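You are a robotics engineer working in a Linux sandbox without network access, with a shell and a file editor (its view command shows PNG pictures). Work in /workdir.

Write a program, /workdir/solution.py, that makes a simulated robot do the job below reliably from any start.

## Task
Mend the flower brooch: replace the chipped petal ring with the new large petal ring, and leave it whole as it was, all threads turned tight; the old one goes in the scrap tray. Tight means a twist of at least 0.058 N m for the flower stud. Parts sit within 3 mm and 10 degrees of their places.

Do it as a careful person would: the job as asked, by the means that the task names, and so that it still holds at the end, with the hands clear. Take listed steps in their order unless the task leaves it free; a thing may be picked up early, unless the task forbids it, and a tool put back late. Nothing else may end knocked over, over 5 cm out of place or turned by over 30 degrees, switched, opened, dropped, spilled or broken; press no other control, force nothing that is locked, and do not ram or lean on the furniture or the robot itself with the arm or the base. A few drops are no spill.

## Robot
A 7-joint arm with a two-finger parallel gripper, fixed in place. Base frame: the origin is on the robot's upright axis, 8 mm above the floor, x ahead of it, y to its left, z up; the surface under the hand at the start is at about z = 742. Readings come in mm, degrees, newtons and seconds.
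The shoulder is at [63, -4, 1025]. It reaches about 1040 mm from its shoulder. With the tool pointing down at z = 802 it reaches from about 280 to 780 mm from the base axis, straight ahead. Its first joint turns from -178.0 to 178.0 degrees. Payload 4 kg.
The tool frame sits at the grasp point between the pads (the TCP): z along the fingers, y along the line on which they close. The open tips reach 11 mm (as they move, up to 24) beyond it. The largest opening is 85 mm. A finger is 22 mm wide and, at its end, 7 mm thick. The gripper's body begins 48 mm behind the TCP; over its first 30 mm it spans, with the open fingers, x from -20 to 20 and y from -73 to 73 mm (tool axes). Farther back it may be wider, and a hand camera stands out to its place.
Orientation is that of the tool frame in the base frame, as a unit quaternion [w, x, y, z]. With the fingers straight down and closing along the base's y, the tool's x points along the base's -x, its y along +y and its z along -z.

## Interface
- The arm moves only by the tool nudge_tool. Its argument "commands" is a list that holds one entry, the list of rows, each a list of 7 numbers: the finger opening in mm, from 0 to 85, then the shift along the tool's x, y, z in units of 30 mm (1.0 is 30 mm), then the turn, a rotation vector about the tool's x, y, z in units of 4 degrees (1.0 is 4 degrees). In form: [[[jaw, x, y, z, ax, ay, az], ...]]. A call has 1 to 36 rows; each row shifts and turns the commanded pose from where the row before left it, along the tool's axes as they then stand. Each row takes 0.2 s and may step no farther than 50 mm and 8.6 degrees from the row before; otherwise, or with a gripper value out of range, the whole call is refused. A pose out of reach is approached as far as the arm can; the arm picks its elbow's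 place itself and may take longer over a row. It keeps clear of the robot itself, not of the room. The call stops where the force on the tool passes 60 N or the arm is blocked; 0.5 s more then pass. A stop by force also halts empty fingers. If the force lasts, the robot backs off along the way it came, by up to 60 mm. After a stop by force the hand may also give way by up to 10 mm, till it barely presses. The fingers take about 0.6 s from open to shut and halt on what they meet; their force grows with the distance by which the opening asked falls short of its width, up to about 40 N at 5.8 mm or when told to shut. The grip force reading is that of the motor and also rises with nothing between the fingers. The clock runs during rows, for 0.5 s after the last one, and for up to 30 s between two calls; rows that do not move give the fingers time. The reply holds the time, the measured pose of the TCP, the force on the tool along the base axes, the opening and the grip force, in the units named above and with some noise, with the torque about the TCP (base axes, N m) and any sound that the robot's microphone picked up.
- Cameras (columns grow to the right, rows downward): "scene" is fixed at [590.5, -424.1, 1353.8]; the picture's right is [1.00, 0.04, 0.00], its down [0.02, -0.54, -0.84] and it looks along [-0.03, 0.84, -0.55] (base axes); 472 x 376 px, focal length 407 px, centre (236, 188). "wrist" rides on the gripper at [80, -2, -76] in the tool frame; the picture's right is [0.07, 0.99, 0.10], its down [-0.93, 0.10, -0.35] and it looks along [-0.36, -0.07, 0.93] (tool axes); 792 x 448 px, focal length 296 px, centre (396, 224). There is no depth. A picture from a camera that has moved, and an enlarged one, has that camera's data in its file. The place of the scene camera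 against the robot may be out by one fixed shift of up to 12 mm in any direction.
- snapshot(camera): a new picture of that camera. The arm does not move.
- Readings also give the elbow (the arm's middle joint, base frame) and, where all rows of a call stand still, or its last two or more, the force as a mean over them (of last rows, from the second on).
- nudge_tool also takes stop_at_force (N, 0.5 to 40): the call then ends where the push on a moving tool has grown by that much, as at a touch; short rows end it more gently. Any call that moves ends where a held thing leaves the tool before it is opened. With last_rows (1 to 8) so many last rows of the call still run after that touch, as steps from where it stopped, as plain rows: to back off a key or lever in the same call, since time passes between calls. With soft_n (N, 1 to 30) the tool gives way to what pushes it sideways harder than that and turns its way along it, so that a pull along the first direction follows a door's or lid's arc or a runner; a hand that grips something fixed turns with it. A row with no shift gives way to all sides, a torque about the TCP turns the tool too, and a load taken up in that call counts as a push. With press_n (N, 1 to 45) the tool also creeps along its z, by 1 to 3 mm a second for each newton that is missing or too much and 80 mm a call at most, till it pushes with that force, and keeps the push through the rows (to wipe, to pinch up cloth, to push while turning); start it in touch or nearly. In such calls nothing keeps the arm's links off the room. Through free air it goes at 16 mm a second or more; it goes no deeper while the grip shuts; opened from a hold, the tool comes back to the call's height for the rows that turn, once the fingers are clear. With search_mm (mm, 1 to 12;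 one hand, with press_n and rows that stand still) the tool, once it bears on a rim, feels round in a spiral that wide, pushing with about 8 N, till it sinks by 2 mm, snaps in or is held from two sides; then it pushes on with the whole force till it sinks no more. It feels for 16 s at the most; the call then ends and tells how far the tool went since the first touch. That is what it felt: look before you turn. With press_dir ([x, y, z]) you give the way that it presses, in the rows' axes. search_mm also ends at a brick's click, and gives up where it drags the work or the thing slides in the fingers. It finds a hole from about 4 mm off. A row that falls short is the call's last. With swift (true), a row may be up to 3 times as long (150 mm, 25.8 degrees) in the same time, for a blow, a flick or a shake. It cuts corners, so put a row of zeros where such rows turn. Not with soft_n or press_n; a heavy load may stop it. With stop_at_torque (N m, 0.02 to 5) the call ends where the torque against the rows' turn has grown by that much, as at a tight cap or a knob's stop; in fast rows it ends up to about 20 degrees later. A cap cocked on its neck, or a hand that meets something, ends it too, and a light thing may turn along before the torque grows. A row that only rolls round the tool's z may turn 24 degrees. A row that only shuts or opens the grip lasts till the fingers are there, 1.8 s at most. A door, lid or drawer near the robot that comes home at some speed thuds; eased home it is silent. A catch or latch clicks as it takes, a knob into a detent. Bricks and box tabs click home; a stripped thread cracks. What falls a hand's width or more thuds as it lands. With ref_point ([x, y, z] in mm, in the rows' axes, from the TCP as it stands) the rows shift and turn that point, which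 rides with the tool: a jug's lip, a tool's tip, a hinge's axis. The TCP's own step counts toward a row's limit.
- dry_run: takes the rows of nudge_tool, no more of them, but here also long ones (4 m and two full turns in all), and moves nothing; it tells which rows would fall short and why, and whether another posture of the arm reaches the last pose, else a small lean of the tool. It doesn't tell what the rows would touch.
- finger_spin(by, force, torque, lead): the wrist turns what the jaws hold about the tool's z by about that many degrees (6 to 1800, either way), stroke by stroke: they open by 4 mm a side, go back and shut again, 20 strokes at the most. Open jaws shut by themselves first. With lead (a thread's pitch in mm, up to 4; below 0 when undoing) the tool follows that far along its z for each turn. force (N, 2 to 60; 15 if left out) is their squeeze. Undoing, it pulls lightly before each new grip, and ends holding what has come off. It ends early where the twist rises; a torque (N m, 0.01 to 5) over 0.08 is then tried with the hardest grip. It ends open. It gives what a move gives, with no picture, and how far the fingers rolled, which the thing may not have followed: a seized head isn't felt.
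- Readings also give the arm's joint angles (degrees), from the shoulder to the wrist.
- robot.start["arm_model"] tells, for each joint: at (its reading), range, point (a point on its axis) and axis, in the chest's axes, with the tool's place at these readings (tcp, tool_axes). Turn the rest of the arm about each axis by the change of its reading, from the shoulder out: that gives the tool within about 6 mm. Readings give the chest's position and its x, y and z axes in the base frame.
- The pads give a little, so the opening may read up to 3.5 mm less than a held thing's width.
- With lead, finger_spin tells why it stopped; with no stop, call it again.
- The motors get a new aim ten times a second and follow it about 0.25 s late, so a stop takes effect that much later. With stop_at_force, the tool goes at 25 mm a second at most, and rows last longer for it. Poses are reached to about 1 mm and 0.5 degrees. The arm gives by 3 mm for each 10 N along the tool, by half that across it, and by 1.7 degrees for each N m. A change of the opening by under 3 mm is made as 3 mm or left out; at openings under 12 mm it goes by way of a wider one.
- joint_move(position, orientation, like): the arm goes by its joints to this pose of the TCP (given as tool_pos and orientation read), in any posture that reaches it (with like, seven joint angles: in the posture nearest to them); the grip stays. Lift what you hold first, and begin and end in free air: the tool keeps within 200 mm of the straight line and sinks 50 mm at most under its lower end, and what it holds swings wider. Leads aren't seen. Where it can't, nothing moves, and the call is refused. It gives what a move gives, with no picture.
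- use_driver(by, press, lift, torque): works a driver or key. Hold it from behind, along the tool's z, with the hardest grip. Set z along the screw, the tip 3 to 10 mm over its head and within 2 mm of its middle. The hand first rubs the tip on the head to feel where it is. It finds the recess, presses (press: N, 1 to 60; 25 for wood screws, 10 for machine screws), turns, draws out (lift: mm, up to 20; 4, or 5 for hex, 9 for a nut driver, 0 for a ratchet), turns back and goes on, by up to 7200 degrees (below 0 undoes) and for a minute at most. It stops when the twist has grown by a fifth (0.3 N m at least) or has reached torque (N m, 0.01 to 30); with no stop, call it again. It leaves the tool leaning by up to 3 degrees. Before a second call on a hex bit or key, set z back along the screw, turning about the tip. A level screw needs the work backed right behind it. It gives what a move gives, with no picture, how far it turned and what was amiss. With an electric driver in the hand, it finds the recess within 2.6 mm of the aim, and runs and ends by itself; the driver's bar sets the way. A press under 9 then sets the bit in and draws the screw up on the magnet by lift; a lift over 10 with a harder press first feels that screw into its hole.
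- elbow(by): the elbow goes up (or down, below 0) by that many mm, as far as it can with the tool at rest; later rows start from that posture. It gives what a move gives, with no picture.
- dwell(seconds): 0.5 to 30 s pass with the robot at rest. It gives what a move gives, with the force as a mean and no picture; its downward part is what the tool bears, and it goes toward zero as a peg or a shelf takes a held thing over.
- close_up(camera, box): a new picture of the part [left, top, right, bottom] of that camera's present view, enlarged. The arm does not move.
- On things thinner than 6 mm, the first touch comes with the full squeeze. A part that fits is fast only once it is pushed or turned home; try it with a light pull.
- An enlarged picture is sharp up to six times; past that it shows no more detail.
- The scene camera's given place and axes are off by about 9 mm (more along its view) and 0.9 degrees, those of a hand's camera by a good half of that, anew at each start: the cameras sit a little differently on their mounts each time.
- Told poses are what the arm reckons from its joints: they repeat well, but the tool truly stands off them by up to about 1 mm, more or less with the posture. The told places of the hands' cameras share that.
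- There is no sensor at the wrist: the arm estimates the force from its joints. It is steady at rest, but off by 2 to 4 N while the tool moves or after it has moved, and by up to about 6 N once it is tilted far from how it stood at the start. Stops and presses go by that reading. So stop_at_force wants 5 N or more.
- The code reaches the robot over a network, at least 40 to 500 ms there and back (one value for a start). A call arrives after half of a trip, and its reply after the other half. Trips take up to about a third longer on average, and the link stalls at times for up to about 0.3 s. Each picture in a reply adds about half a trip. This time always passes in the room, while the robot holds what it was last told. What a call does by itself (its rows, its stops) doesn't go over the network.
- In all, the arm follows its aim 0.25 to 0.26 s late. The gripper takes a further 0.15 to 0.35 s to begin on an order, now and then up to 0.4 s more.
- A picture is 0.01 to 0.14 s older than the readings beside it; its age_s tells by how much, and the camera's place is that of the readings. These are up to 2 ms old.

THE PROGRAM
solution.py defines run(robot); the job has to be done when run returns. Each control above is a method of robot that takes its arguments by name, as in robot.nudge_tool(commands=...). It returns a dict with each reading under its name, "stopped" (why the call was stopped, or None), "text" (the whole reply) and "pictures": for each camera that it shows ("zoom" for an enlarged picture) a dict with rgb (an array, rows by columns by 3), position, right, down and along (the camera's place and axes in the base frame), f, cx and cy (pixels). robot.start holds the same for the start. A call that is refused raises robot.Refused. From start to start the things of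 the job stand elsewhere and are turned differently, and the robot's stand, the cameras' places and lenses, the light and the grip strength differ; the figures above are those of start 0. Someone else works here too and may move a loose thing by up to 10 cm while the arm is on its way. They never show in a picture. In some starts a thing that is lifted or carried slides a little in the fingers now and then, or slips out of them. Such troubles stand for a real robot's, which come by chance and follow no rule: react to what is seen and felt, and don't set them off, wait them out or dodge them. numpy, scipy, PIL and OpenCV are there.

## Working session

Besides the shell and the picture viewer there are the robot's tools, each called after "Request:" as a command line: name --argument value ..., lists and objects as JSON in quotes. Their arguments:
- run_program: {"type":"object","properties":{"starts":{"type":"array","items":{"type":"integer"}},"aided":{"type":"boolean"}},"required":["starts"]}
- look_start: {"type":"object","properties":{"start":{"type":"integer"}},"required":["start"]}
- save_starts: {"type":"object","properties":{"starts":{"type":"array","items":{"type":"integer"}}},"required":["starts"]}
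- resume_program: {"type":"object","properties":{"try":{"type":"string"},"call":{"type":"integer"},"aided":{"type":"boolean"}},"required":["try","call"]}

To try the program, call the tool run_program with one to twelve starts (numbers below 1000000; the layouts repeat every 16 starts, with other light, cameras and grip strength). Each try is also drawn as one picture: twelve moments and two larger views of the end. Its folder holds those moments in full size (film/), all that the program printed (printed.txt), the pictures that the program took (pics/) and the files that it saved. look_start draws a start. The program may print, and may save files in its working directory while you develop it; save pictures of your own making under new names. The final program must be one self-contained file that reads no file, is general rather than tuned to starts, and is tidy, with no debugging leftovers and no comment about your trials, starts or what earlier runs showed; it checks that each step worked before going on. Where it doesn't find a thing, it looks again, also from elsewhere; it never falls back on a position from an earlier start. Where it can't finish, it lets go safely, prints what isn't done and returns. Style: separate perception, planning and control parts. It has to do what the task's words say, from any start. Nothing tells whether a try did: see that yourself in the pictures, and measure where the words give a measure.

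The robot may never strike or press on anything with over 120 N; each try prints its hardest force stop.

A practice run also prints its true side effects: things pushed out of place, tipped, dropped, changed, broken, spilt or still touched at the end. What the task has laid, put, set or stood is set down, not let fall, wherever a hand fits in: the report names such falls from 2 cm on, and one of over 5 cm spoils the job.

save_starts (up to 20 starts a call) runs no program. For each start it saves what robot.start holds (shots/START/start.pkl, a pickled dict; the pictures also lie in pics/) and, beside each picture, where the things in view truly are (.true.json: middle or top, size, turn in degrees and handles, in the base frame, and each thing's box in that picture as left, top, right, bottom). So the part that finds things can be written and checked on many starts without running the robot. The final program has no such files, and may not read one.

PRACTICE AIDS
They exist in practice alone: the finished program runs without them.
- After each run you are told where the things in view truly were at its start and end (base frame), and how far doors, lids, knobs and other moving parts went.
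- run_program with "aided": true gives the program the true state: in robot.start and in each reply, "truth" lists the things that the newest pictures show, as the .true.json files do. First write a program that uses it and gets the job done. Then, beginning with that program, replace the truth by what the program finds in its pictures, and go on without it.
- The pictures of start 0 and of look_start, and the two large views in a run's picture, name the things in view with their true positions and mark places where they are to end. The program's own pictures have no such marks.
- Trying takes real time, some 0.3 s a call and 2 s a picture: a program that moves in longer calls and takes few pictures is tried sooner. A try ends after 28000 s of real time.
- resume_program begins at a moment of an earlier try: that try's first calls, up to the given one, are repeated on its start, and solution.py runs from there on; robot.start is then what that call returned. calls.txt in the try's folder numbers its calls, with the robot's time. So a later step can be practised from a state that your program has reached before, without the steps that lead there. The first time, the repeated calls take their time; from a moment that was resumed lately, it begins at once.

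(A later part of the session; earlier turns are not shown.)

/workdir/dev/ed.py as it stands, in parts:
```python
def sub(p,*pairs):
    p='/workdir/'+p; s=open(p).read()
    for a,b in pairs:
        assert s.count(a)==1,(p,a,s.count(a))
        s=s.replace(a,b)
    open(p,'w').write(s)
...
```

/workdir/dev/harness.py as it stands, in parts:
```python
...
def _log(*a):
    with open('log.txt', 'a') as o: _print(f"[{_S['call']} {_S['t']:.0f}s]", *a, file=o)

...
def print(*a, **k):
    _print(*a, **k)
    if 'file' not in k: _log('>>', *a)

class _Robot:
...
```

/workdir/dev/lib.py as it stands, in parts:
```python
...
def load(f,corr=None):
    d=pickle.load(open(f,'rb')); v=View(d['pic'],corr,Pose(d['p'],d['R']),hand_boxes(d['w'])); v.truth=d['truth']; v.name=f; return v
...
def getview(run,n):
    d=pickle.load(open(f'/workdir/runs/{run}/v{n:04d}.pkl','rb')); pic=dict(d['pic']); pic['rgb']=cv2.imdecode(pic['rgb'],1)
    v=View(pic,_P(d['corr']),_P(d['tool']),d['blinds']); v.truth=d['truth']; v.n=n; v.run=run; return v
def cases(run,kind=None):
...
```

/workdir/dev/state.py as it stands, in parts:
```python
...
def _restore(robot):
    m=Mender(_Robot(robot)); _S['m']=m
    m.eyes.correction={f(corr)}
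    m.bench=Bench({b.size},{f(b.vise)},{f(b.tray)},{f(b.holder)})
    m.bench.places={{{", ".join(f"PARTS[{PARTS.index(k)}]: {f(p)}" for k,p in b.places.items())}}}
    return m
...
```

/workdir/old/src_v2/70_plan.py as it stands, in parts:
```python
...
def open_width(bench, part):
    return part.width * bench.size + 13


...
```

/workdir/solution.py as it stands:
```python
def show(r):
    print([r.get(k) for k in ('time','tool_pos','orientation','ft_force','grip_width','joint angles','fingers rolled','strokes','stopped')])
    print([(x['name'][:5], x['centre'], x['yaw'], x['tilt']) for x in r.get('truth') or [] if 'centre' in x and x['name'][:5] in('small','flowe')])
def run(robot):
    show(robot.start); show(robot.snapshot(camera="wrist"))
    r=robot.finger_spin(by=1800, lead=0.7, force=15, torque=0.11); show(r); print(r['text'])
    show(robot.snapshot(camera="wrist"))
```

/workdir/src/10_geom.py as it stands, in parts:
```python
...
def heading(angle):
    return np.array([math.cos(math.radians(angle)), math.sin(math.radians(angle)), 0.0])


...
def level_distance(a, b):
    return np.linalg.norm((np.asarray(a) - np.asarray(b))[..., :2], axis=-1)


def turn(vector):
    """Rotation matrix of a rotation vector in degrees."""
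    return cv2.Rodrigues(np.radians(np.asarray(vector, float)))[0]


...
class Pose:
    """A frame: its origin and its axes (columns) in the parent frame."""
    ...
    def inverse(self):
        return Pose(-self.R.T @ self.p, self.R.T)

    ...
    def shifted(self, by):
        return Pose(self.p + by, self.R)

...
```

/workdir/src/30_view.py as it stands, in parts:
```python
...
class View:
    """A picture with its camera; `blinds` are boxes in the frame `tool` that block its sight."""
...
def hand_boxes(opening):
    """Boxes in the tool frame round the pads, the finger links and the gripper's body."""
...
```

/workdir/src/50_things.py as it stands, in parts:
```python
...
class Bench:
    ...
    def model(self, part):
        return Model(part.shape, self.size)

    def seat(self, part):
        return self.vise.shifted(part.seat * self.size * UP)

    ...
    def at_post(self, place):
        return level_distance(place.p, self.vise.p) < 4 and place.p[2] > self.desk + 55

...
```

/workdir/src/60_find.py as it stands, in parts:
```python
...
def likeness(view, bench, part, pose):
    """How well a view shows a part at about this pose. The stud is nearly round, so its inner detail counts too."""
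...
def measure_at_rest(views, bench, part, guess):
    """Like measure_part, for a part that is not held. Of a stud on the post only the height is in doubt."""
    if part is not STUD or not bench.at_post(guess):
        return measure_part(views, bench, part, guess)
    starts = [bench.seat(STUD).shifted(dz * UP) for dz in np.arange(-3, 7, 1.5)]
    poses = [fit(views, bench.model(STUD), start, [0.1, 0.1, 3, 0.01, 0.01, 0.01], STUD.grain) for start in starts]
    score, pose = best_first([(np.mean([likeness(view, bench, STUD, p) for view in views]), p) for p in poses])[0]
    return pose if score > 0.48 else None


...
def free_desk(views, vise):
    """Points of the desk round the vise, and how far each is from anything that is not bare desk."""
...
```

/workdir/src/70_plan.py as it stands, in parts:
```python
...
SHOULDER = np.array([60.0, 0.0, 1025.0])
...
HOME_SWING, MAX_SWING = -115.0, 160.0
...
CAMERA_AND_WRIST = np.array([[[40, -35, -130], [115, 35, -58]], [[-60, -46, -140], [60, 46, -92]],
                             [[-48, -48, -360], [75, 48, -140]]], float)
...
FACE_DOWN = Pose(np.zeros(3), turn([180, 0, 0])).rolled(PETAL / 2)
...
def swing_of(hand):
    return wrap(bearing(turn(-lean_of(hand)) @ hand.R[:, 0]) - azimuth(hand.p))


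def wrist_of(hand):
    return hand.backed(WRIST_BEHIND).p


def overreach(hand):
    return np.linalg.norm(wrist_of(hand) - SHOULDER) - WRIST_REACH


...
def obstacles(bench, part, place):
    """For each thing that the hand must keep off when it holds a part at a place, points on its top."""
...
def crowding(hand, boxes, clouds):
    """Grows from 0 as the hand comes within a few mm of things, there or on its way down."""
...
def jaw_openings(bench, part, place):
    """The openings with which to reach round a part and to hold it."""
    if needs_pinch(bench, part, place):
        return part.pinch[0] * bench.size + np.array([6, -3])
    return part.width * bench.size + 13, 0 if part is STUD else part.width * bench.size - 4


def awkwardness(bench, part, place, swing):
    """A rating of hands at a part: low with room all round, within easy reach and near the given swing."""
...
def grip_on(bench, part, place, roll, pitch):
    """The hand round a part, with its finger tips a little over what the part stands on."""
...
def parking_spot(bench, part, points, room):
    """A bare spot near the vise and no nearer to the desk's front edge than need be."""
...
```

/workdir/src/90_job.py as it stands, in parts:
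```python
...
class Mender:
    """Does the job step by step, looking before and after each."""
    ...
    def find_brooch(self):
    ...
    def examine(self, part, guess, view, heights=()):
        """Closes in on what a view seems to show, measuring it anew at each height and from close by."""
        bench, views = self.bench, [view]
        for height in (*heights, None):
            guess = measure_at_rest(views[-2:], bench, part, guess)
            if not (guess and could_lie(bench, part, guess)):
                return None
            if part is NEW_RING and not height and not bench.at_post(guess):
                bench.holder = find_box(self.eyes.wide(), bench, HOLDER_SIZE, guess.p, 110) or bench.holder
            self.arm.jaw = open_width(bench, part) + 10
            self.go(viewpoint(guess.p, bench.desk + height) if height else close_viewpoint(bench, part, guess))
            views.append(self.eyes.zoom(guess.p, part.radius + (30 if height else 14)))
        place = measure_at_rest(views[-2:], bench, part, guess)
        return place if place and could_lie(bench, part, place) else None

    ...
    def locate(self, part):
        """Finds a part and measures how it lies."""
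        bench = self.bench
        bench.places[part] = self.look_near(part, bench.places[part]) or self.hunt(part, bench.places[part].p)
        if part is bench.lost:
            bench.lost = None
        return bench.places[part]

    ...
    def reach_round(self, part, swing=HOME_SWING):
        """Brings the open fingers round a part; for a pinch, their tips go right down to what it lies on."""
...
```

Request:
resume_program --try "028_start1000" --call 243 --aided true

```text
start 1000: the program ran to its end; ended at 735 s after 3 calls; force stops 0; side effects: the hand isn't clear of brooch stud; picture: runs/030_start1000/film.png
truly, at the start (base frame, mm): brooch vise middle [445.0, 297.0, 787.0], turned -12.0 degrees; large petal ring middle [648.0, 165.0, 748.0], turned -80.0 degrees; small petal ring middle [445.0, 297.0, 820.0], turned -12.0 degrees; flower stud middle [445.0, 297.0, 832.0], turned -12.0 degrees; chipped petal ring middle [445.0, 297.0, 812.0], turned -12.0 degrees; brooch scrap top [349.0, 428.0, 747.0], turned -17.0 degrees
truly, at the end (base frame, mm): brooch vise middle [445.0, 297.0, 787.0], turned -12.0 degrees; large petal ring middle [445.0, 297.0, 812.0], turned -56.0 degrees; small petal ring middle [445.0, 297.0, 820.0], turned 44.0 degrees; flower stud middle [445.0, 297.0, 832.0], turned 49.0 degrees; chipped petal ring middle [350.0, 428.0, 752.0], turned 107.0 degrees; brooch scrap top [349.0, 428.0, 747.0], turned -17.0 degrees; scrap tray middle [349.0, 428.0, 753.0], turned -17.0 degrees; petal holder middle [655.0, 262.0, 751.0], turned -47.0 degrees
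truly, parts that move: label printer print button slides from 0 (shut) to 2 (open) mm: -0 at the start, -0 to -0 on the way, -0 at the end; label printer power button slides from 0 (shut) to 2 (open) mm: -0 at the start, -0 to -0 on the way, -0 at the end; label printer lid turns from 0 (shut) to 100 (open) degrees: -0 at the start, -0 to -0 on the way, -0 at the end
[676.4, [445.3, 296.9, 849.4], [0.001, 0.439, 0.898, -0.001], [0.8, 0.5, 0.0], 27.3, [26.7, 37.8, -17.0, 94.0, 13.5, 50.4, 78.9], None, None, None]
[('small', [445.0, 297.0, 820.0], -12.0, 0), ('flowe', [445.0, 297.0, 833.0], 83.0, 0)]
[None, None, None, None, None, None, None, None, None]
[('small', [445.0, 297.0, 820.0], -12.0, 0), ('flowe', [445.0, 297.0, 833.0], 83.0, 0)]
[734.1, [444.7, 297.5, 848.3], [0.005, 0.954, -0.301, 0.003], [0.8, -0.6, -1.2], 22.4, [48.4, 36.9, 16.3, 94.8, -11.8, 50.3, -62.6], 750.0, 6, 'the twist at the wrist rose to the torque asked for']
[('small', [445.0, 297.0, 820.0], 44.0, 0), ('flowe', [445.0, 297.0, 832.0], 49.0, 0)]
time: 734.1
tool_pos: [444.7, 297.5, 848.3]
orientation: [0.005, 0.954, -0.301, 0.003]
ft_force: [0.8, -0.6, -1.2]
mean force: [0.74, -0.49, -1.15]
torque: [0.16, 0.09, 0.12]
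grip_width: 22.4
gripper_force: 0.1
joint angles: [48.4, 36.9, 16.3, 94.8, -11.8, 50.3, -62.6]
elbow: [233.0, 186.0, 1360.0]
chest position: [-0.1, 0.0, 1024.9]
chest axes: [[1.0, 0.0, 0.0], [0.0, 1.0, 0.0], [0.0, 0.0, 1.0]]
fingers rolled: 750.0
strokes: 6
stopped: the twist at the wrist rose to the torque asked for
[None, None, None, None, None, None, None, None, None]
[('small', [445.0, 297.0, 820.0], 44.0, 0), ('flowe', [445.0, 297.0, 832.0], 49.0, 0)]
```

```bash
cd /workdir && grep -n "def grip_on" -A14 old/src_v2/70_plan.py; grep -h "cal \[" runs/0{16,17,22}_*/log.txt | cut -c1-170;  grep -h "onpost" runs/022_start171/log.txt | cut -c1-170; cat > dev/x7.py <<'E'

def run(robot):
    m = Mender(_Robot(robot)); m.find_brooch(); m.locate(STUD); m.reach_round(STUD, 90); _log(m.arm.pose.p)
E
cat old/src_v2/*.py dev/harness.py dev/x7.py > solution.py
```

```text
128:def grip_on(bench, part, place, roll, pitch):
129-    """The hand round a part, with its finger tips a little over the part's foot."""
130-    width, clearance = part.width * bench.size, 2.5 if part is STUD and bench.at_post(place) else 1.3
131-    hand = place @ pitched_hand(GRIP_LEVEL * UP, roll, pitch)
132-    hand = hand.backed(tip_reach(width) - GRIP_LEVEL - part.height * bench.size / 2 + clearance)
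133-    return hand.backed(max(0.0, bench.foot(part, place) + clearance - tip_level(hand, width)) / -hand.R[2, 2])
134-
135-
136-def plan_grasp(bench, part, place, swing=HOME_SWING):
137-    """Rings are taken across two pairs of petals, the stud by its barrel.
138-
139-    A part that has fallen over is taken so that pitching the hand back will stand it up.
140-    """
141-    if place.tilt < 2.5:
142-        place = upright(place.p, place.yaw)
[22 41s] cal [0.2 0.  1.5] size 1.000 [496.7 169.9 750.6] yaw -91.7 tilt 0.0 ERR [-0.3 -0.1  0.1] yaw 0.3 (true yaw -92.0 tilt 0)
[22 40s] cal [-6.6 -2.7 -2.5] size 1.023 [611.9 333.2 752.9] yaw -18.3 tilt 0.0 ERR [-0.1  0.2 -0.6] yaw -0.3 (true yaw -18.0 tilt 0)
[22 43s] cal [ 2.2 -3.9  2.5] size 1.013 [557.7 406.9 747. ] yaw -88.7 tilt 0.0 ERR [-0.3 -0.1  0.1] yaw 0.3 (true yaw -89.0 tilt 0)
[22 40s] cal [-1.4 -1.7 -0.9] size 1.032 [492.1 514.1 750.5] yaw -34.8 tilt 0.0 ERR [ 0.1  0.1 -0.6] yaw 0.2 (true yaw -35.0 tilt 0)
[22 38s] cal [ 1.4 -1.  -9.5] size 0.979 [583.6 286.  742.6] yaw -33.9 tilt 0.0 ERR [0.6 1.  0.1] yaw 0.1 (true yaw -34.0 tilt 0)
[22 42s] cal [-1.6  0.2  2.2] size 1.015 [501.3 263.  758.1] yaw -76.6 tilt 0.0 ERR [ 0.3 -0.   0.3] yaw 0.4 (true yaw -77.0 tilt 0)
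[22 42s] cal [ 0.5 -2.8 -5.7] size 0.970 [488.  478.1 744.7] yaw -30.7 tilt 0.0 ERR [-0.   0.1 -0.1] yaw 0.3 (true yaw -31.0 tilt 0)
[22 39s] cal [ 0.1 -3.  -1.7] size 0.999 [557.3 323.9 753.2] yaw -4.4 tilt 0.0 ERR [ 0.3  0.9 -0.3] yaw -0.4 (true yaw -4.0 tilt 0)
[22 48s] cal [-4.8  2.7  2. ] size 1.020 [551.9 253.8 748.4] yaw 1.5 tilt 0.0 ERR [-0.1 -0.2 -0.2] yaw 0.5 (true yaw 1.0 tilt 0)
[22 44s] cal [-0.2 -1.5 -2.9] size 1.029 [492.  513.8 750.7] yaw -34.6 tilt 0.0 ERR [ 0.  -0.2 -0.5] yaw 0.4 (true yaw -35.0 tilt 0)
[22 37s] cal [ 1.7 -5.7 11.9] size 0.967 [505.1 459.5 754.2] yaw -15.3 tilt 0.0 ERR [ 0.1 -0.5 -0.7] yaw -0.3 (true yaw -15.0 tilt 0)
[22 42s] cal [-2.2 -3.   4.2] size 0.994 [535.7 334.2 753.4] yaw -7.1 tilt 0.0 ERR [-0.3  0.2 -0.4] yaw -0.1 (true yaw -7.0 tilt 0)
[22 39s] cal [-3.8 -1.6 -0.6] size 0.962 [574.4 362.1 755. ] yaw -95.0 tilt 0.0 ERR [ 0.4  0.1 -0.2] yaw -0.0 (true yaw -95.0 tilt 0)
[22 40s] cal [-5.5  2.4 -5.6] size 1.012 [557.3 407.6 747.7] yaw -88.9 tilt 0.0 ERR [-0.7  0.6  0.7] yaw 0.1 (true yaw -89.0 tilt 0)
[22 41s] cal [-1.3 -3.9 -4.3] size 0.971 [487.5 478.  744.2] yaw -30.4 tilt 0.0 ERR [-0.5 -0.  -0.6] yaw 0.6 (true yaw -31.0 tilt 0)
[22 41s] cal [-0.6 -2.   1.8] size 0.992 [558.2 324.  753.3] yaw -4.3 tilt 0.0 ERR [ 1.2 -0.  -0.6] yaw -0.3 (true yaw -4.0 tilt 0)
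[22 42s] cal [-3.1 -2.1 -0.1] size 1.010 [559.1 407.4 747.2] yaw -88.4 tilt 0.0 ERR [1.1 0.4 0.1] yaw 0.6 (true yaw -89.0 tilt 0)
[22 37s] cal [-4.6  0.2 -1. ] size 1.003 [511.  436.3 751.6] yaw -90.7 tilt 0.0 ERR [-0.  -0.7  0.2] yaw 0.3 (true yaw -91.0 tilt 0)
[22 38s] cal [ 2.4 -1.2 -1.7] size 1.018 [552.6 254.8 748.5] yaw 1.4 tilt 0.0 ERR [ 0.6  0.8 -0.3] yaw 0.4 (true yaw 1.0 tilt 0)
[22 38s] cal [-2.4  2.6  1.2] size 1.032 [492.3 513.7 750.2] yaw -34.7 tilt 0.0 ERR [ 0.3 -0.3 -0.9] yaw 0.3 (true yaw -35.0 tilt 0)
[22 40s] cal [-3.9 -1.4 -0.4] size 0.961 [574.4 362.1 755.2] yaw -95.0 tilt 0.0 ERR [ 0.4  0.1 -0. ] yaw 0.0 (true yaw -95.0 tilt 0)
[29 66s]   onpost [29] [-0.  -0.  -0.2] [0.78] ERR [ 0.6  0.9 -1.6] yaw -20.6 (true yaw 112.0 tilt 0)
[31 69s]   onpost [29, 31] [-0.  -0.2  1.2] [0.78, 0.69] ERR [ 0.6  0.8 -0.2] yaw -20.6 (true yaw 112.0 tilt 0)
[42 150s]   onpost [42] [ 0.  -0.  -1.1] [0.79] ERR [ 0.6  1.2 -3.5] yaw 20.5 (true yaw -154.0 tilt 0)
[45 153s]   onpost [42, 45] [-0.  -0.1  2.2] [0.77, 0.73] ERR [ 0.5  1.1 -0.2] yaw 20.5 (true yaw -154.0 tilt 0)
[56 234s]   onpost [56] [-0.  -0.   3.1] [0.77] ERR [ 0.7  1.1 -1.3] yaw 16.5 (true yaw -60.0 tilt 0)
[58 236s]   onpost [56, 58] [-0.1 -0.2  4.1] [0.77, 0.76] ERR [ 0.7  0.9 -0.3] yaw 16.5 (true yaw -60.0 tilt 0)
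[220 546s]   onpost [220] [ 0.  -0.   3.1] [0.8] ERR [ 0.3  1.1 -1.3] yaw -2.5 (true yaw -86.0 tilt 0)
[222 549s]   onpost [220, 222] [-0.1 -0.2  4.5] [0.79, 0.74] ERR [0.2 0.9 0.1] yaw -2.5 (true yaw -86.0 tilt 0)
[230 628s]   onpost [230] [ 0.  -0.   1.2] [0.79] ERR [ 0.3  0.9 -1.2] yaw 12.6 (true yaw -11.0 tilt 0)
[232 631s]   onpost [230, 232] [-0.2 -0.2  2.6] [0.79, 0.73] ERR [0.2 0.8 0.2] yaw 12.6 (true yaw -11.0 tilt 0)
[240 710s]   onpost [240] [-0.  -0.  -0.5] [0.79] ERR [ 0.3  1.1 -0.9] yaw -14.4 (true yaw 61.0 tilt 0)
[242 712s]   onpost [240, 242] [-0.2 -0.2  0.5] [0.8, 0.74] ERR [0.2 1.  0.1] yaw -14.4 (true yaw 61.0 tilt 0)
[253 761s]   onpost [253] [ 0.  -0.1 -1.3] [0.81] ERR [ 0.2  0.9 -1.6] yaw -15.3 (true yaw 62.0 tilt 0)
[256 764s]   onpost [253, 256] [ 0.2 -0.2  0.1] [0.81, 0.73] ERR [ 0.3  0.8 -0.3] yaw -15.3 (true yaw 62.0 tilt 0)
```

Request:
run_program --starts '[1000]' --aided true

```text
start 1000: the program ran to its end; ended at 66 s after 32 calls; force stops 0; side effects: none; picture: runs/031_start1000/film.png
truly, at the start (base frame, mm): brooch vise middle [445.0, 297.0, 787.0], turned -12.0 degrees; large petal ring middle [648.0, 165.0, 748.0], turned -80.0 degrees; small petal ring middle [445.0, 297.0, 820.0], turned -12.0 degrees; flower stud middle [445.0, 297.0, 832.0], turned -12.0 degrees; chipped petal ring middle [445.0, 297.0, 812.0], turned -12.0 degrees; brooch scrap top [349.0, 428.0, 747.0], turned -17.0 degrees
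truly, at the end (base frame, mm): brooch vise middle [445.0, 297.0, 787.0], turned -12.0 degrees; large petal ring middle [648.0, 165.0, 748.0], turned -80.0 degrees; small petal ring middle [445.0, 297.0, 820.0], turned -12.0 degrees; flower stud middle [445.0, 297.0, 832.0], turned -12.0 degrees; chipped petal ring middle [445.0, 297.0, 812.0], turned -12.0 degrees; brooch scrap top [349.0, 428.0, 747.0], turned -17.0 degrees; scrap tray middle [349.0, 428.0, 753.0], turned -17.0 degrees; petal holder middle [655.0, 262.0, 751.0], turned -47.0 degrees
truly, parts that move: label printer print button slides from 0 (shut) to 2 (open) mm: -0 at the start, -0 to -0 on the way, -0 at the end; label printer power button slides from 0 (shut) to 2 (open) mm: -0 at the start, -0 to -0 on the way, -0 at the end
```

```bash
cd /workdir && cat runs/031_start1000/log.txt
```

```text
[2 1s] FIND_BROOCH
[22 46s] cal [ 1.4 -4.3 -9.7] size 1.006 [444.8 297.3 742.7] yaw -11.8 tilt 0.0 ERR [-0.2  0.3 -0.5] yaw 0.2 (true yaw -12.0 tilt 0)
[24 48s]   onpost [24] [-0.1 -0.   0.7] [0.88] ERR [-0.3  0.3  0.5] yaw 0.2 (true yaw -12.0 tilt 0)
[26 52s]   onpost [24, 26] [-0.   0.   0.1] [0.87, 0.78] ERR [-0.3  0.4 -0.1] yaw 0.2 (true yaw -12.0 tilt 0)
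[32 66s] [444.9 297.2 851.1]
```

```bash
cd /workdir && cat dev/lib.py; cat dev/t13.py; cat > dev/t20.py <<'E'
exec(open('/workdir/dev/lib.py').read())
import json
run='031_start1000'; c=list(cases(run,'rest'))[-1]; b=c['bench']; v0=getview(run,26); corr=v0.told.inverse()@v0.camera
def pv(n):
    f=f'/workdir/runs/028_start1000/pics/{n:03d}_zoom'; d=json.load(open(f+'.json')); d['rgb']=cv2.imread(f+'.png')[...,::-1]
    v=View(d,corr); v.tool=v.told@v0.told.inverse()@v0.tool; v.blinds=v0.blinds; return v
for ns in ((38,40),(55,57),(71,74),(251,253),(265,267),(279,281),(428,430)):
    views=[pv(n) for n in ns]
    starts = [b.seat(STUD).shifted(dz * UP) for dz in np.arange(-3, 7, 1.5)]
    poses = [fit(views, b.model(STUD), start, [0.1, 0.1, 3, 0.01, 0.01, 0.01], STUD.grain) for start in starts]
    print(ns,[(round(p.p[2]-b.seat(STUD).p[2],1),[round(likeness(v,b,STUD,p),2) for v in views]) for p in poses])
E
python3 dev/t20.py | sed 's/np.float64//g'
```

```text
import sys,glob,pickle,json,time
from PIL import Image
exec(''.join(open(f).read() for f in sorted(glob.glob('/workdir/src/*.py'))))
np.set_printoptions(precision=2,suppress=True,linewidth=200)
def load(f,corr=None):
    d=pickle.load(open(f,'rb')); v=View(d['pic'],corr,Pose(d['p'],d['R']),hand_boxes(d['w'])); v.truth=d['truth']; v.name=f; return v
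def overlay(v,items,size=400,margin=1.4):
    uv=np.vstack([v.project(p.apply(m.contour(v,p)[0])) for m,p in items]); c=(uv.max(0)+uv.min(0))/2; k=size/margin/np.ptp(uv,axis=0).max()
    A=np.array([[k,0,size/2-k*c[0]],[0,k,size/2-k*c[1]]]); im=cv2.warpAffine(v.rgb,A,(size,size),flags=cv2.INTER_CUBIC)
    for u in uv: cv2.circle(im,tuple(np.round((A@[*u,1])*16).astype(int)),20,(0,255,255),-1,cv2.LINE_AA,4)
    return im
def sheet(ims,nc,name='/workdir/pics/m.png'):
    ims=list(ims)
    while len(ims)%nc: ims.append(ims[0]*0)
    cv2.imwrite(name,np.vstack([np.hstack(ims[i:i+nc]) for i in range(0,len(ims),nc)])[...,::-1])
PN={p.name:p for p in PARTS}
def _P(x): return None if x is None else Pose(*x)
def getview(run,n):
    d=pickle.load(open(f'/workdir/runs/{run}/v{n:04d}.pkl','rb')); pic=dict(d['pic']); pic['rgb']=cv2.imdecode(pic['rgb'],1)
    v=View(pic,_P(d['corr']),_P(d['tool']),d['blinds']); v.truth=d['truth']; v.n=n; v.run=run; return v
def cases(run,kind=None):
    with open(f'/workdir/runs/{run}/cases.pkl','rb') as f:
        while True:
            try: d=pickle.load(f)
            except EOFError: return
            if kind and d['kind']!=kind: continue
            d['bench']=Bench(d['size'],_P(d['vise']),_P(d['tray']),_P(d['holder']),{PN[k]:_P(v) for k,v in d['places'].items()})
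            for k in('guess','result'):
                if k in d: d[k]=_P(d[k])
            if 'part' in d: d['part']=PN[d['part']]
            d['run']=run
            yield d
def runs(pat): return sorted(p.split('/')[-2] for p in glob.glob(f'/workdir/runs/{pat}/cases.pkl'))
def crop(v,p,mm,px=160,tag=''):
    u=v.project(np.array(p,float)); k=px/(v.pixels_per_mm(np.array(p,float))*mm)
    im=cv2.warpAffine(v.rgb,np.array([[k,0,px/2-k*u[0]],[0,k,px/2-k*u[1]]]),(px,px),flags=cv2.INTER_CUBIC); cv2.putText(im,tag,(2,11),0,.4,(0,255,255)); return im
exec(open('/workdir/dev/lib.py').read())
ims=[];E=[]
for r in sum((runs(p) for p in sys.argv[1:]),[]):
    for c in cases(r,'measure'):
        b=c['bench']
        if c['part'] is not STUD or STUD in b.places: continue
        v=getview(r,c['views'][0]); t=v.truth['flower stud']
        if t['tilt']>10: continue
        p=measure_part([v],b,STUD,c['guess']); m=b.model(STUD)
        if p: h=v.tool.inverse()@p; E.append([*h.p,180-h.tilt,likeness(v,b,STUD,p)])
        if not p or p.tilt>2.5:
            q=p or fit([v],m,c['result'],[1,1,1,2,2,2],.3); im=overlay(v,[(m,q)],280); col=v.colours(v.project(q.apply(STUD.skin)))
            print(r,v.n,bool(p),round(q.tilt,1),t['tilt'],(q.p-t['centre']).round(1),round(agreement(v,m,q),2),round(likeness(v,b,STUD,q),2),share(v,q.apply(STUD.skin),is_gold),np.median(col,0),(v.tool.inverse()@c['guess']).p); ims.append(im)
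print(np.mean(E,0),np.std(E,0),np.min(E,0))
if ims: sheet(ims,5)
(38, 40) [((-1.8), [0.86, 0.48]), ((0.3), [0.86, 0.78]), ((0.3), [0.86, 0.78]), ((0.3), [0.86, 0.78]), ((0.3), [0.86, 0.78]), ((3.5), [0.83, 0.21]), ((6.6), [0.2, 0.09])]
(55, 57) [((-2.2), [0.64, 0.35]), ((0.4), [0.88, 0.77]), ((1.3), [0.89, 0.76]), ((1.3), [0.89, 0.76]), ((1.3), [0.89, 0.76]), ((1.4), [0.89, 0.76]), ((4.2), [0.85, 0.21])]
(71, 74) [((-3.6), [0.57, 0.3]), ((-1.4), [0.54, 0.3]), ((1.6), [0.89, 0.78]), ((3.3), [0.89, 0.78]), ((3.3), [0.89, 0.78]), ((3.3), [0.89, 0.78]), ((3.3), [0.89, 0.78])]
(251, 253) [((-2.9), [0.57, 0.29]), ((-0.5), [0.52, 0.39]), ((-0.1), [0.67, 0.39]), ((3.1), [0.86, 0.8]), ((3.1), [0.86, 0.8]), ((3.1), [0.86, 0.8]), ((3.1), [0.86, 0.8])]
(265, 267) [((-3.0), [0.54, 0.32]), ((1.0), [0.85, 0.8]), ((1.0), [0.85, 0.8]), ((1.0), [0.85, 0.8]), ((1.0), [0.85, 0.8]), ((1.1), [0.85, 0.8]), ((4.9), [0.79, 0.16])]
(279, 281) [((-1.9), [0.86, 0.51]), ((-0.2), [0.85, 0.79]), ((-0.2), [0.85, 0.79]), ((-0.2), [0.85, 0.79]), ((-0.1), [0.85, 0.79]), ((2.0), [0.85, 0.53]), ((6.4), [0.23, 0.07])]
(428, 430) [((-2.8), [0.56, 0.3]), ((0.2), [0.87, 0.79]), ((1.4), [0.87, 0.8]), ((1.4), [0.87, 0.81]), ((1.4), [0.87, 0.8]), ((1.8), [0.87, 0.8]), ((4.7), [0.83, 0.23])]
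```

```bash
cd /workdir && cat dev/state.py; python3 dev/state.py 031_start1000 26 > dev/r1000.py; cat dev/r1000.py | cut -c1-200; cat > dev/x7.py <<'E'

def run(robot):
    m = _restore(robot); m.locate(STUD); m.reach_round(STUD, 90); _log(m.arm.pose.p)
E
cat old/src_v2/*.py dev/harness.py dev/r1000.py dev/x7.py > solution.py; grep -n "def reach_round" -A12 old/src_v2/90_job.py
```

```text
# prints python source that rebuilds the Mender's knowledge at a call of a run
exec(open('/workdir/dev/lib.py').read())
r,n=sys.argv[1],int(sys.argv[2])
c=[c for c in cases(r) if max(c['views'])<=n and c['kind']!='free'][-1]; v=getview(r,c['views'][-1]); corr=v.told.inverse()@v.camera; b=c['bench']
f=lambda p:'None' if p is None else 'camera_correction(np.array(%s))'%np.r_[p.p,turn_vector(p.R)].round(3).tolist()
print(f'''
def _restore(robot):
    m=Mender(_Robot(robot)); _S['m']=m
    m.eyes.correction={f(corr)}
    m.bench=Bench({b.size},{f(b.vise)},{f(b.tray)},{f(b.holder)})
    m.bench.places={{{", ".join(f"PARTS[{PARTS.index(k)}]: {f(p)}" for k,p in b.places.items())}}}
    return m
''')

def _restore(robot):
    m=Mender(_Robot(robot)); _S['m']=m
    m.eyes.correction=camera_correction(np.array([1.41, -4.293, -9.652, 0.667, -0.609, 0.443]))
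    m.bench=Bench(1.0060696250960237,camera_correction(np.array([444.748, 297.385, 742.7, -0.001, -0.001, -11.824])),None,None)
    m.bench.places={PARTS[0]: camera_correction(np.array([444.747, 297.386, 812.219, -0.001, -0.001, -11.824])), PARTS[2]: camera_correction(np.array([444.747, 297.386, 819.765, -0.001, -0.001, -11.82
    return m

189:    def reach_round(self, part, swing=HOME_SWING):
190-        """Brings the open fingers round a part."""
191-        hand = plan_grasp(self.bench, part, self.bench.places[part], swing)
192-        self.arm.jaw = open_width(self.bench, part)
193-        self.go(hand.backed(24))
194-        self.arm.settle(hand.backed(16))
195-        if self.arm.feel(hand, 2.0) > 3:
196-            raise Setback(f"something is in the way at the {part.name}")
197-
198-    def take_up(self, part):
199-        """Shuts the fingers on the part between them and lifts it."""
200-        self.part, self.held = part, self.arm.pose.inverse() @ self.bench.places.pop(part)
201-        self.arm.set_jaw(0 if part is STUD else part.width * self.bench.size - 4)
```

Request:
resume_program --try "028_start1000" --call 232 --aided true

```text
start 1000: the program ran to its end; ended at 678 s after 13 calls; force stops 0; side effects: the hand isn't clear of brooch large; picture: runs/032_start1000/film.png
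truly, at the start (base frame, mm): brooch vise middle [445.0, 297.0, 787.0], turned -12.0 degrees; large petal ring middle [648.0, 165.0, 748.0], turned -80.0 degrees; small petal ring middle [445.0, 297.0, 820.0], turned -12.0 degrees; flower stud middle [445.0, 297.0, 832.0], turned -12.0 degrees; chipped petal ring middle [445.0, 297.0, 812.0], turned -12.0 degrees; brooch scrap top [349.0, 428.0, 747.0], turned -17.0 degrees
truly, at the end (base frame, mm): brooch vise middle [445.0, 297.0, 787.0], turned -12.0 degrees; large petal ring middle [445.0, 297.0, 812.0], turned -57.0 degrees; small petal ring middle [445.0, 297.0, 820.0], turned -12.0 degrees; flower stud middle [445.0, 297.0, 833.0], turned 83.0 degrees; chipped petal ring middle [350.0, 428.0, 752.0], turned 107.0 degrees; brooch scrap top [349.0, 428.0, 747.0], turned -17.0 degrees; scrap tray middle [349.0, 428.0, 753.0], turned -17.0 degrees; petal holder middle [655.0, 262.0, 751.0], turned -47.0 degrees
truly, parts that move: label printer print button slides from 0 (shut) to 2 (open) mm: -0 at the start, -0 to -0 on the way, -0 at the end; label printer power button slides from 0 (shut) to 2 (open) mm: -0 at the start, -0 to -0 on the way, -0 at the end; label printer lid turns from 0 (shut) to 100 (open) degrees: -0 at the start, -0 to -0 on the way, -0 at the end
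```

```bash
cd /workdir && cat runs/032_start1000/log.txt; cut -c1-260 runs/032_start1000/trace.txt
```

```text
[5 661s]   onpost [5] [-0.1  0.   1.9] [0.85] ERR [-0.3  0.3  0.7] yaw -5.0 (true yaw 83.0 tilt 0)
[7 664s]   onpost [5, 7] [-0.1  0.1  1.4] [0.86, 0.79] ERR [-0.3  0.4  0.2] yaw -5.0 (true yaw 83.0 tilt 0)
[13 678s] [444.8 297.2 852.1]
1 dwell {'seconds': 0.5} [655.5, [443.9, 297.3, 880.1], [0.9, -0.5, -1.8], [0.09, 0.16, 0.05], 23.1, 0.0, [72.3, 43.9, 58.9, 94.6, -40.8, 65.0, -174.9], None] []
2 snapshot {'camera': 'wrist'} [None, None, None, None, None, None, None, None] []
3 nudge_tool {'commands': (2, 23.1)} [657.3, [444.1, 297.4, 882.3], [1.0, 0.2, -1.9], [-0.03, 0.16, 0.1], 23.1, 0.0, [72.4, 43.8, 59.0, 94.5, -40.6, 65.3, -175.0], None] []
4 nudge_tool {'commands': (14, 23.1)} [661.0, [434.0, 346.0, 882.2], [-0.8, -2.3, -1.7], [0.43, -0.11, 0.07], 23.1, 0.0, [65.0, 39.5, 37.2, 88.5, -25.8, 60.9, -98.6], None] []
5 close_up {'camera': 'wrist', 'box': [305, 79, 484, 258]} [None, None, None, None, None, None, None, None] []
6 nudge_tool {'commands': (3, 37.185581713853935)} [663.7, [444.7, 297.3, 881.9], [0.5, -0.4, -1.4], [0.15, 0.04, 0.18], 37.2, 0.2, [61.7, 37.2, 38.5, 93.5, -25.9, 58.6, -97.1], None] []
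7 close_up {'camera': 'wrist', 'box': [365, 237, 436, 308]} [None, None, None, None, None, None, None, None] []
8 nudge_tool {'commands': (28, 27.185581713853935)} [670.9, [444.9, 297.6, 882.3], [1.4, -1.3, -0.8], [0.13, 0.18, 0.14], 27.3, 0.0, [26.1, 35.1, -18.2, 91.8, 12.7, 55.3, 79.3], None] []
9 nudge_tool {'commands': (2, 27.185581713853935)} [672.1, [444.4, 297.0, 875.1], [0.4, -0.1, -0.9], [-0.02, 0.19, 0.1], 27.3, 0.1, [26.2, 35.6, -18.0, 92.4, 13.0, 54.2, 79.0], None] []
10 nudge_tool {'commands': (2, 27.185581713853935)} [673.4, [444.8, 297.4, 872.5], [-0.1, -0.2, -0.4], [-0.02, 0.08, 0.08], 27.3, 0.2, [26.3, 35.9, -17.9, 92.5, 13.1, 53.9, 78.9], None] []
11 nudge_tool {'commands': (2, 27.185581713853935)} [674.6, [444.6, 297.6, 870.2], [-0.1, -0.3, 0.4], [-0.09, -0.01, 0.12], 27.3, 0.1, [26.2, 36.1, -18.0, 92.6, 13.2, 53.6, 79.3], None] []
12 nudge_tool {'commands': (2, 27.185581713853935)} [675.9, [444.8, 297.5, 868.0], [-0.4, -0.2, 0.7], [-0.04, -0.05, 0.21], 27.3, 0.0, [26.2, 36.3, -18.0, 92.8, 13.3, 53.3, 79.2], None] []
13 nudge_tool {'commands': (8, 27.185581713853935), 'stop_at_force': 5} [678.3, [444.8, 297.2, 852.1], [0.5, -0.9, -0.3], [0.2, 0.2, 0.2], 27.3, 0.1, [26.4, 37.6, -17.6, 93.8, 13.9, 51.0, 78.7], None] []
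```

```bash
cd /workdir && cat runs/028_start1000/pics/26[57]_zoom.json; echo; cat runs/032_start1000/pics/*zoom.json; echo; cat > dev/x7.py <<'E'
def run(robot):
    print(robot.start['text'])
E
cp dev/x7.py solution.py
```

```text
{"position": [451.9, 267.7, 961.7], "right": [-0.9882, -0.1511, 0.0247], "down": [-0.1292, 0.9097, 0.3948], "along": [-0.0821, 0.387, -0.9185], "f": 661.1, "cx": 403.5, "cy": 363.4, "age_s": 0.047}{"position": [456.6, 217.3, 960.4], "right": [-0.9971, -0.0713, 0.0239], "down": [-0.0562, 0.9177, 0.3933], "along": [-0.0499, 0.3909, -0.9192], "f": 1676.1, "cx": 377.1, "cy": -75.7, "age_s": 0.025}
{"position": [451.2, 267.6, 961.4], "right": [-0.9878, -0.1548, 0.0199], "down": [-0.1345, 0.9095, 0.3935], "along": [-0.0791, 0.386, -0.9191], "f": 664.8, "cx": 399.8, "cy": 362.9, "age_s": 0.044}{"position": [455.9, 217.8, 961.4], "right": [-0.997, -0.0745, 0.0207], "down": [-0.0604, 0.9176, 0.393], "along": [-0.0483, 0.3905, -0.9194], "f": 1676.1, "cx": 367.6, "cy": -82.0, "age_s": 0.029}
```

Request:
resume_program --try "028_start1000" --call 242

```text
start 1000: the program ran to its end; ended at 674 s after 0 calls; force stops 0; side effects: the hand isn't clear of brooch stud; picture: runs/033_start1000/film.png
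truly, at the start (base frame, mm): brooch vise middle [445.0, 297.0, 787.0], turned -12.0 degrees; large petal ring middle [648.0, 165.0, 748.0], turned -80.0 degrees; small petal ring middle [445.0, 297.0, 820.0], turned -12.0 degrees; flower stud middle [445.0, 297.0, 832.0], turned -12.0 degrees; chipped petal ring middle [445.0, 297.0, 812.0], turned -12.0 degrees; brooch scrap top [349.0, 428.0, 747.0], turned -17.0 degrees
truly, at the end (base frame, mm): brooch vise middle [445.0, 297.0, 787.0], turned -12.0 degrees; large petal ring middle [445.0, 297.0, 812.0], turned -57.0 degrees; small petal ring middle [445.0, 297.0, 820.0], turned -12.0 degrees; flower stud middle [445.0, 297.0, 833.0], turned 83.0 degrees; chipped petal ring middle [350.0, 428.0, 752.0], turned 107.0 degrees; brooch scrap top [349.0, 428.0, 747.0], turned -17.0 degrees; scrap tray middle [349.0, 428.0, 753.0], turned -17.0 degrees; petal holder middle [655.0, 262.0, 751.0], turned -47.0 degrees
truly, parts that move: label printer print button slides from 0 (shut) to 2 (open) mm: -0 at the start, -0 to -0 on the way, -0 at the end; label printer power button slides from 0 (shut) to 2 (open) mm: -0 at the start, -0 to -0 on the way, -0 at the end
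time: 674.0
tool_pos: [444.7, 297.4, 866.4]
orientation: [0.001, 0.439, 0.898, -0.001]
ft_force: [0.1, -0.9, -0.1]
torque: [0.08, 0.07, 0.24]
grip_width: 27.3
gripper_force: 0.0
joint angles: [26.5, 36.3, -17.4, 93.0, 12.9, 52.8, 79.3]
elbow: [283.8, 104.9, 1364.9]
joints allow a turn about the tool's z of: [320.0, -140.0]
chest position: [-0.1, 0.0, 1024.9]
chest axes: [[1.0, 0.0, 0.0], [0.0, 1.0, 0.0], [0.0, 0.0, 1.0]]
```

```bash
cd /workdir && cat dev/ed.py; python3 - <<'E'
exec(open('dev/ed.py').read())
sub('src/90_job.py',("open_width(bench, part) + 10","part.width * bench.size + 23"))
sub('src/70_plan.py',("2.5 if part is STUD and bench.at_post(place) else 1.3","3.3 if part is STUD and bench.at_post(place) else 1.3"))
sub('src/60_find.py',('''    starts = [bench.seat(STUD).shifted(dz * UP) for dz in np.arange(-3, 7, 1.5)]
    poses = [fit(views, bench.model(STUD), start, [0.1, 0.1, 3, 0.01, 0.01, 0.01], STUD.grain) for start in starts]
''','''    poses = [bench.seat(STUD).shifted(dz * UP) for dz in np.arange(-3, 7, 1.5)]
    for _ in range(2):
        poses = [fit(views, bench.model(STUD), pose, [0.07, 0.07, 3, 0.01, 0.01, 0.01], STUD.grain) for pose in poses]
'''))
E
cat > dev/t21.py <<'E'
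exec(open('/workdir/dev/lib.py').read())
E=[]
for r in sum((runs(p) for p in sys.argv[1:]),[]):
    e=[]
    for c in cases(r,'rest'):
        if len(c['views'])<2 or not c['result']: continue
        vs=[getview(r,n) for n in c['views']]; p=measure_at_rest(vs,c['bench'],STUD,c['guess']); t=vs[-1].truth['flower stud']['centre']
        e.append((c['result'].p[2]-t[2],p.p[2]-t[2] if p else 99))
    print(r,np.array(e).T.round(1).tolist()); E+=e
print(np.mean(E,0),np.std(E,0),np.min(E,0),np.max(E,0))
E
python3 dev/t21.py '022*' '017*' '016*'
cat > dev/t22.py <<'E'
exec(open('/workdir/dev/lib.py').read())
for run in ('016_start12','016_start13','017_start31','022_start171'):
    c=list(cases(run,'free'))[0]; b=c['bench']; fd=free_desk([getview(run,n) for n in c['views']],b.vise); print(run,round(level_distance(b.vise.p,SHOULDER)))
    b.places={}; b.places[STUD]=parking_spot(b,STUD,*fd)
    for part,place,ps in ((NEW_RING,(b.seat(NEW_RING)@FACE_DOWN).shifted(-1.5*UP),(-170,-160,-150,-140,-130)),(SMALL_RING,(b.seat(NEW_RING)@FACE_DOWN).shifted(-2.4*UP),(-170,-160,-150,-140,-130)),*((STUD,Pose(b.places[STUD].p+7.5*UP,turn(t*heading(a))),(-90,-80,-70,-60,-50)) for t,a in((88,0),(88,120),(88,240)))):
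        rate=awkwardness(b,part,place,HOME_SWING); clouds=obstacles(b,part,place); o=jaw_openings(b,part,place)[0]; out=[]
        for p in ps:
            hs=[grip_on(b,part,place,r,p) for r in (range(0,360,10) if part is STUD else PETALS+22.5)]
            h=min([h for h in hs if h.tilt>127],key=lambda h:rate(h)+40*abs(h.R[2,1]))
            out.append('%d: %.0f (cam %.0f fing %.0f over %.0f w %.0f sw %.0f)'%(p,rate(h),crowding(h,CAMERA_AND_WRIST,clouds),crowding(h,np.vstack([hand_boxes(o-13),hand_boxes(o)]),clouds),overreach(h),level_distance(wrist_of(h),SHOULDER),swing_of(h)))
        print('  ',part.name[:5],*out)
E
python3 dev/t22.py
```

```text
def sub(p,*pairs):
    p='/workdir/'+p; s=open(p).read()
    for a,b in pairs:
        assert s.count(a)==1,(p,a,s.count(a))
        s=s.replace(a,b)
    open(p,'w').write(s)
def between(p,a,b,new):
    p='/workdir/'+p; s=open(p).read(); i=s.index(a); j=s.index(b,i+1) if b else len(s); open(p,'w').write(s[:i]+new+s[j:])
022_start110 [[0.4, 0.6, 1.0, 0.4, -0.4], [0.4, 0.7, 0.6, 0.5, 1.2]]
022_start121 [[0.2, -0.0, -1.0, 0.1, 1.1, 1.1, 0.1], [0.2, -0.1, -1.0, 0.1, 0.5, -0.6, 0.2]]
022_start138 [[-0.5, -0.5, -0.8, -0.5, -1.1], [-0.8, -1.6, -0.8, -0.6, -1.2]]
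022_start158 [[-0.3, -0.3, -0.1, 0.3, 0.6, 1.1], [-0.3, -0.2, -0.3, 0.3, 0.4, 0.4]]
022_start164 [[0.6, 0.9, -1.6, 1.0, 0.5, 0.2], [0.6, 0.9, 0.1, 1.0, 0.4, 0.2]]
022_start171 [[-0.2, -0.2, -0.3, 0.1, 0.2, 0.1, -0.3], [-0.4, -0.4, -0.3, 0.1, 0.2, 0.1, -0.3]]
022_start175 [[-0.2, -0.4, 0.5, -0.5, -0.1, 0.0, 0.0], [-0.4, -0.5, -0.0, -0.6, -0.4, -0.1, -0.1]]
022_start38 [[-1.2, -1.2, -1.1, -1.2, -2.4, -1.0, -1.9], [-1.2, -1.2, -1.1, -2.5, -1.6, -1.0, -1.8]]
017_start25 [[1.0, 0.2, -0.9, -0.7, 0.5, -0.7, 0.2], [0.5, 0.2, -0.9, 0.5, 0.5, -0.7, 0.2]]
017_start26 [[0.3, -0.3, 0.8], [-1.1, -0.3, 0.8]]
017_start27 [[-1.6, 0.2, 0.3, 0.0, -0.9, -0.7, -0.3], [-0.0, 0.2, 0.2, 0.0, 0.7, 0.5, -0.2]]
017_start31 [[0.5, -0.4, 0.8, 1.1, 0.4, -0.2, 0.4], [-1.1, 0.5, 1.0, 1.1, 0.5, -0.2, -0.3]]
017_start34 [[0.0, -0.1, -0.8, -0.6, -0.1, -0.3, -0.2], [-1.0, 0.5, -0.8, -0.6, -0.1, -0.3, -0.2]]
017_start37 [[0.9, 0.5, -0.4, -1.1, -1.2, -0.6, 0.8], [0.8, 0.5, 0.1, 0.8, 0.5, -0.6, 0.8]]
017_start38 []
016_start12 [[0.8, -1.6, 0.1, -1.6, 0.6], [-0.8, 0.2, -0.1, 0.3, 0.6]]
016_start13 [[-0.1, 0.5, 0.5, 1.1, -0.6, 0.2, -0.2], [-0.2, 0.5, 0.4, 1.0, -1.6, -0.1, -0.2]]
016_start14 [[0.0, -0.6, 0.3, 0.6, 1.2, 0.4], [-1.5, 0.5, 0.3, 0.7, 1.2, 0.9]]
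016_start15 [[-0.1, 0.1, 0.5], [-0.4, -0.8, 0.2]]
016_start16 [[-1.0, 0.5, -0.4, 0.2, -0.6, -0.2, 0.1], [-0.9, 0.5, -0.7, 0.4, -0.6, -0.2, 0.1]]
016_start17 [[0.2, -0.1, 0.5, -0.1, -0.7, 0.4, -0.2], [0.3, -0.8, 0.5, -0.1, -0.4, -1.1, -0.2]]
[-0.09 -0.09] [0.7 0.7] [-2.4  -2.48] [1.17 1.23]
016_start12 469
   new p -170: 0 (cam 0 fing 0 over -252 w 450 sw -113) -160: 1 (cam 0 fing 0 over -267 w 437 sw -112) -150: 8 (cam 0 fing 8 over -277 w 432 sw -112) -140: 16 (cam 0 fing 16 over -281 w 433 sw -112) -130: 13 (cam 0 fing 13 over -278 w 437 sw -111)
   small -170: 5 (cam 0 fing 5 over -252 w 449 sw -113) -160: 17 (cam 0 fing 17 over -267 w 437 sw -112) -150: 28 (cam 0 fing 28 over -277 w 432 sw -112) -140: 34 (cam 0 fing 34 over -280 w 433 sw -112) -130: 38 (cam 0 fing 38 over -278 w 437 sw -111)
   flowe -90: 0 (cam 0 fing 0 over -185 w 527 sw -124) -80: 39 (cam 39 fing 0 over -28 w 686 sw -127) -70: 160 (cam 4 fing 0 over -445 w 263 sw -114) -60: 575 (cam 396 fing 0 over -437 w 276 sw -112) -50: 947 (cam 679 fing 93 over -433 w 275 sw -108)
   flowe -90: 2 (cam 0 fing 0 over -196 w 515 sw -4) -80: 2 (cam 0 fing 0 over -140 w 572 sw -4) -70: 2 (cam 0 fing 0 over -84 w 629 sw -4) -60: 2 (cam 0 fing 0 over -32 w 683 sw -4) -50: 128 (cam 0 fing 0 over 18 w 733 sw -4)
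   flowe -90: 5 (cam 0 fing 0 over -186 w 526 sw 115) -80: 5 (cam 0 fing 0 over -208 w 503 sw 115) -70: 5 (cam 0 fing 0 over -226 w 486 sw 114) -60: 5 (cam 0 fing 0 over -238 w 476 sw 114) -50: 43 (cam 0 fing 0 over -243 w 472 sw 114)
016_start13 645
   new p -170: 1 (cam 0 fing 0 over -22 w 683 sw -49) -160: 6 (cam 0 fing 0 over -128 w 578 sw 130) -150: 12 (cam 0 fing 6 over -157 w 553 sw 130) -140: 19 (cam 0 fing 14 over -180 w 533 sw 130) -130: 15 (cam 0 fing 10 over -196 w 518 sw 130)
   small -170: 5 (cam 0 fing 4 over -22 w 683 sw -49) -160: 20 (cam 0 fing 14 over -128 w 578 sw 130) -150: 31 (cam 0 fing 25 over -157 w 552 sw 130) -140: 37 (cam 0 fing 31 over -181 w 532 sw 130) -130: 39 (cam 0 fing 34 over -197 w 518 sw 129)
   flowe -90: 9 (cam 9 fing 0 over -23 w 689 sw -131) -80: 0 (cam 0 fing 0 over -104 w 608 sw -130) -70: 196 (cam 81 fing 115 over -220 w 494 sw -125) -60: 378 (cam 186 fing 156 over -280 w 434 sw -119) -50: 321 (cam 186 fing 11 over -292 w 419 sw -115)
   flowe -90: 2 (cam 0 fing 0 over -35 w 677 sw -11) -80: 65 (cam 0 fing 0 over 12 w 725 sw -10) -70: 343 (cam 0 fing 0 over 68 w 782 sw -9) -60: 597 (cam 0 fing 0 over 119 w 834 sw -5) -50: 921 (cam 0 fing 0 over 176 w 891 sw -11)
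   flowe -90: 5 (cam 0 fing 0 over -26 w 686 sw 108) -80: 5 (cam 0 fing 0 over -43 w 670 sw 108) -70: 5 (cam 0 fing 0 over -56 w 658 sw 108) -60: 9 (cam 4 fing 0 over -64 w 650 sw 108) -50: 342 (cam 275 fing 0 over -22 w 693 sw 111)
017_start31 671
   new p -170: 1 (cam 0 fing 0 over -27 w 679 sw -84) -160: 1 (cam 0 fing 0 over -17 w 691 sw -84) -150: 7 (cam 0 fing 6 over -5 w 706 sw -84) -140: 18 (cam 0 fing 13 over -30 w 684 sw 95) -130: 21 (cam 7 fing 9 over -21 w 694 sw 94)
   small -170: 4 (cam 0 fing 4 over -26 w 679 sw -84) -160: 14 (cam 0 fing 14 over -17 w 691 sw -84) -150: 25 (cam 0 fing 24 over -5 w 706 sw -84) -140: 35 (cam 0 fing 31 over -29 w 684 sw 94) -130: 42 (cam 5 fing 33 over -21 w 694 sw 94)
   flowe -90: 1 (cam 0 fing 0 over -139 w 573 sw -146) -80: 1 (cam 0 fing 0 over -186 w 526 sw -146) -70: 1 (cam 0 fing 0 over -231 w 482 sw -146) -60: 1 (cam 0 fing 0 over -272 w 442 sw -145) -50: 51 (cam 0 fing 0 over -306 w 409 sw -145)
   flowe -90: 2 (cam 0 fing 0 over -152 w 560 sw -26) -80: 56 (cam 47 fing 6 over -75 w 637 sw -27) -70: 198 (cam 39 fing 157 over -2 w 712 sw -30) -60: 843 (cam 673 fing 72 over 19 w 734 sw -29) -50: 1379 (cam 680 fing 321 over 82 w 797 sw -34)
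   flowe -90: 5 (cam 0 fing 0 over -144 w 567 sw 93) -80: 5 (cam 0 fing 0 over -146 w 566 sw 93) -70: 5 (cam 0 fing 0 over -143 w 570 sw 93) -60: 5 (cam 0 fing 0 over -135 w 579 sw 92) -50: 44 (cam 0 fing 0 over -123 w 592 sw 92)
022_start171 555
   new p -170: 2 (cam 0 fing 0 over -99 w 606 sw -26) -160: 2 (cam 0 fing 0 over -51 w 657 sw -26) -150: 9 (cam 0 fing 7 over -6 w 705 sw -25) -140: 38 (cam 0 fing 37 over -59 w 655 sw -70) -130: 38 (cam 0 fing 37 over -36 w 679 sw -70)
   small -170: 6 (cam 0 fing 4 over -98 w 607 sw -26) -160: 17 (cam 0 fing 15 over -50 w 658 sw -26) -150: 28 (cam 0 fing 26 over -5 w 707 sw -25) -140: 42 (cam 0 fing 38 over -39 w 675 sw 63) -130: 42 (cam 0 fing 38 over -12 w 703 sw 63)
   flowe -90: 0 (cam 0 fing 0 over -104 w 608 sw -105) -80: 0 (cam 0 fing 0 over -117 w 595 sw -105) -70: 0 (cam 0 fing 0 over -126 w 587 sw -104) -60: 0 (cam 0 fing 0 over -130 w 585 sw -104) -50: 39 (cam 0 fing 0 over -128 w 587 sw -103)
   flowe -90: 3 (cam 0 fing 0 over -113 w 599 sw 15) -80: 3 (cam 0 fing 0 over -58 w 654 sw 15) -70: 3 (cam 0 fing 0 over -4 w 709 sw 15) -60: 179 (cam 0 fing 0 over 35 w 750 sw 8) -50: 514 (cam 0 fing 0 over 90 w 805 sw 10)
   flowe -90: 6 (cam 0 fing 0 over -101 w 611 sw 135) -80: 6 (cam 0 fing 0 over -182 w 530 sw 133) -70: 23 (cam 17 fing 0 over -296 w 419 sw 129) -60: 195 (cam 151 fing 0 over -327 w 388 sw 126) -50: 330 (cam 118 fing 0 over -372 w 337 sw 119)
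```

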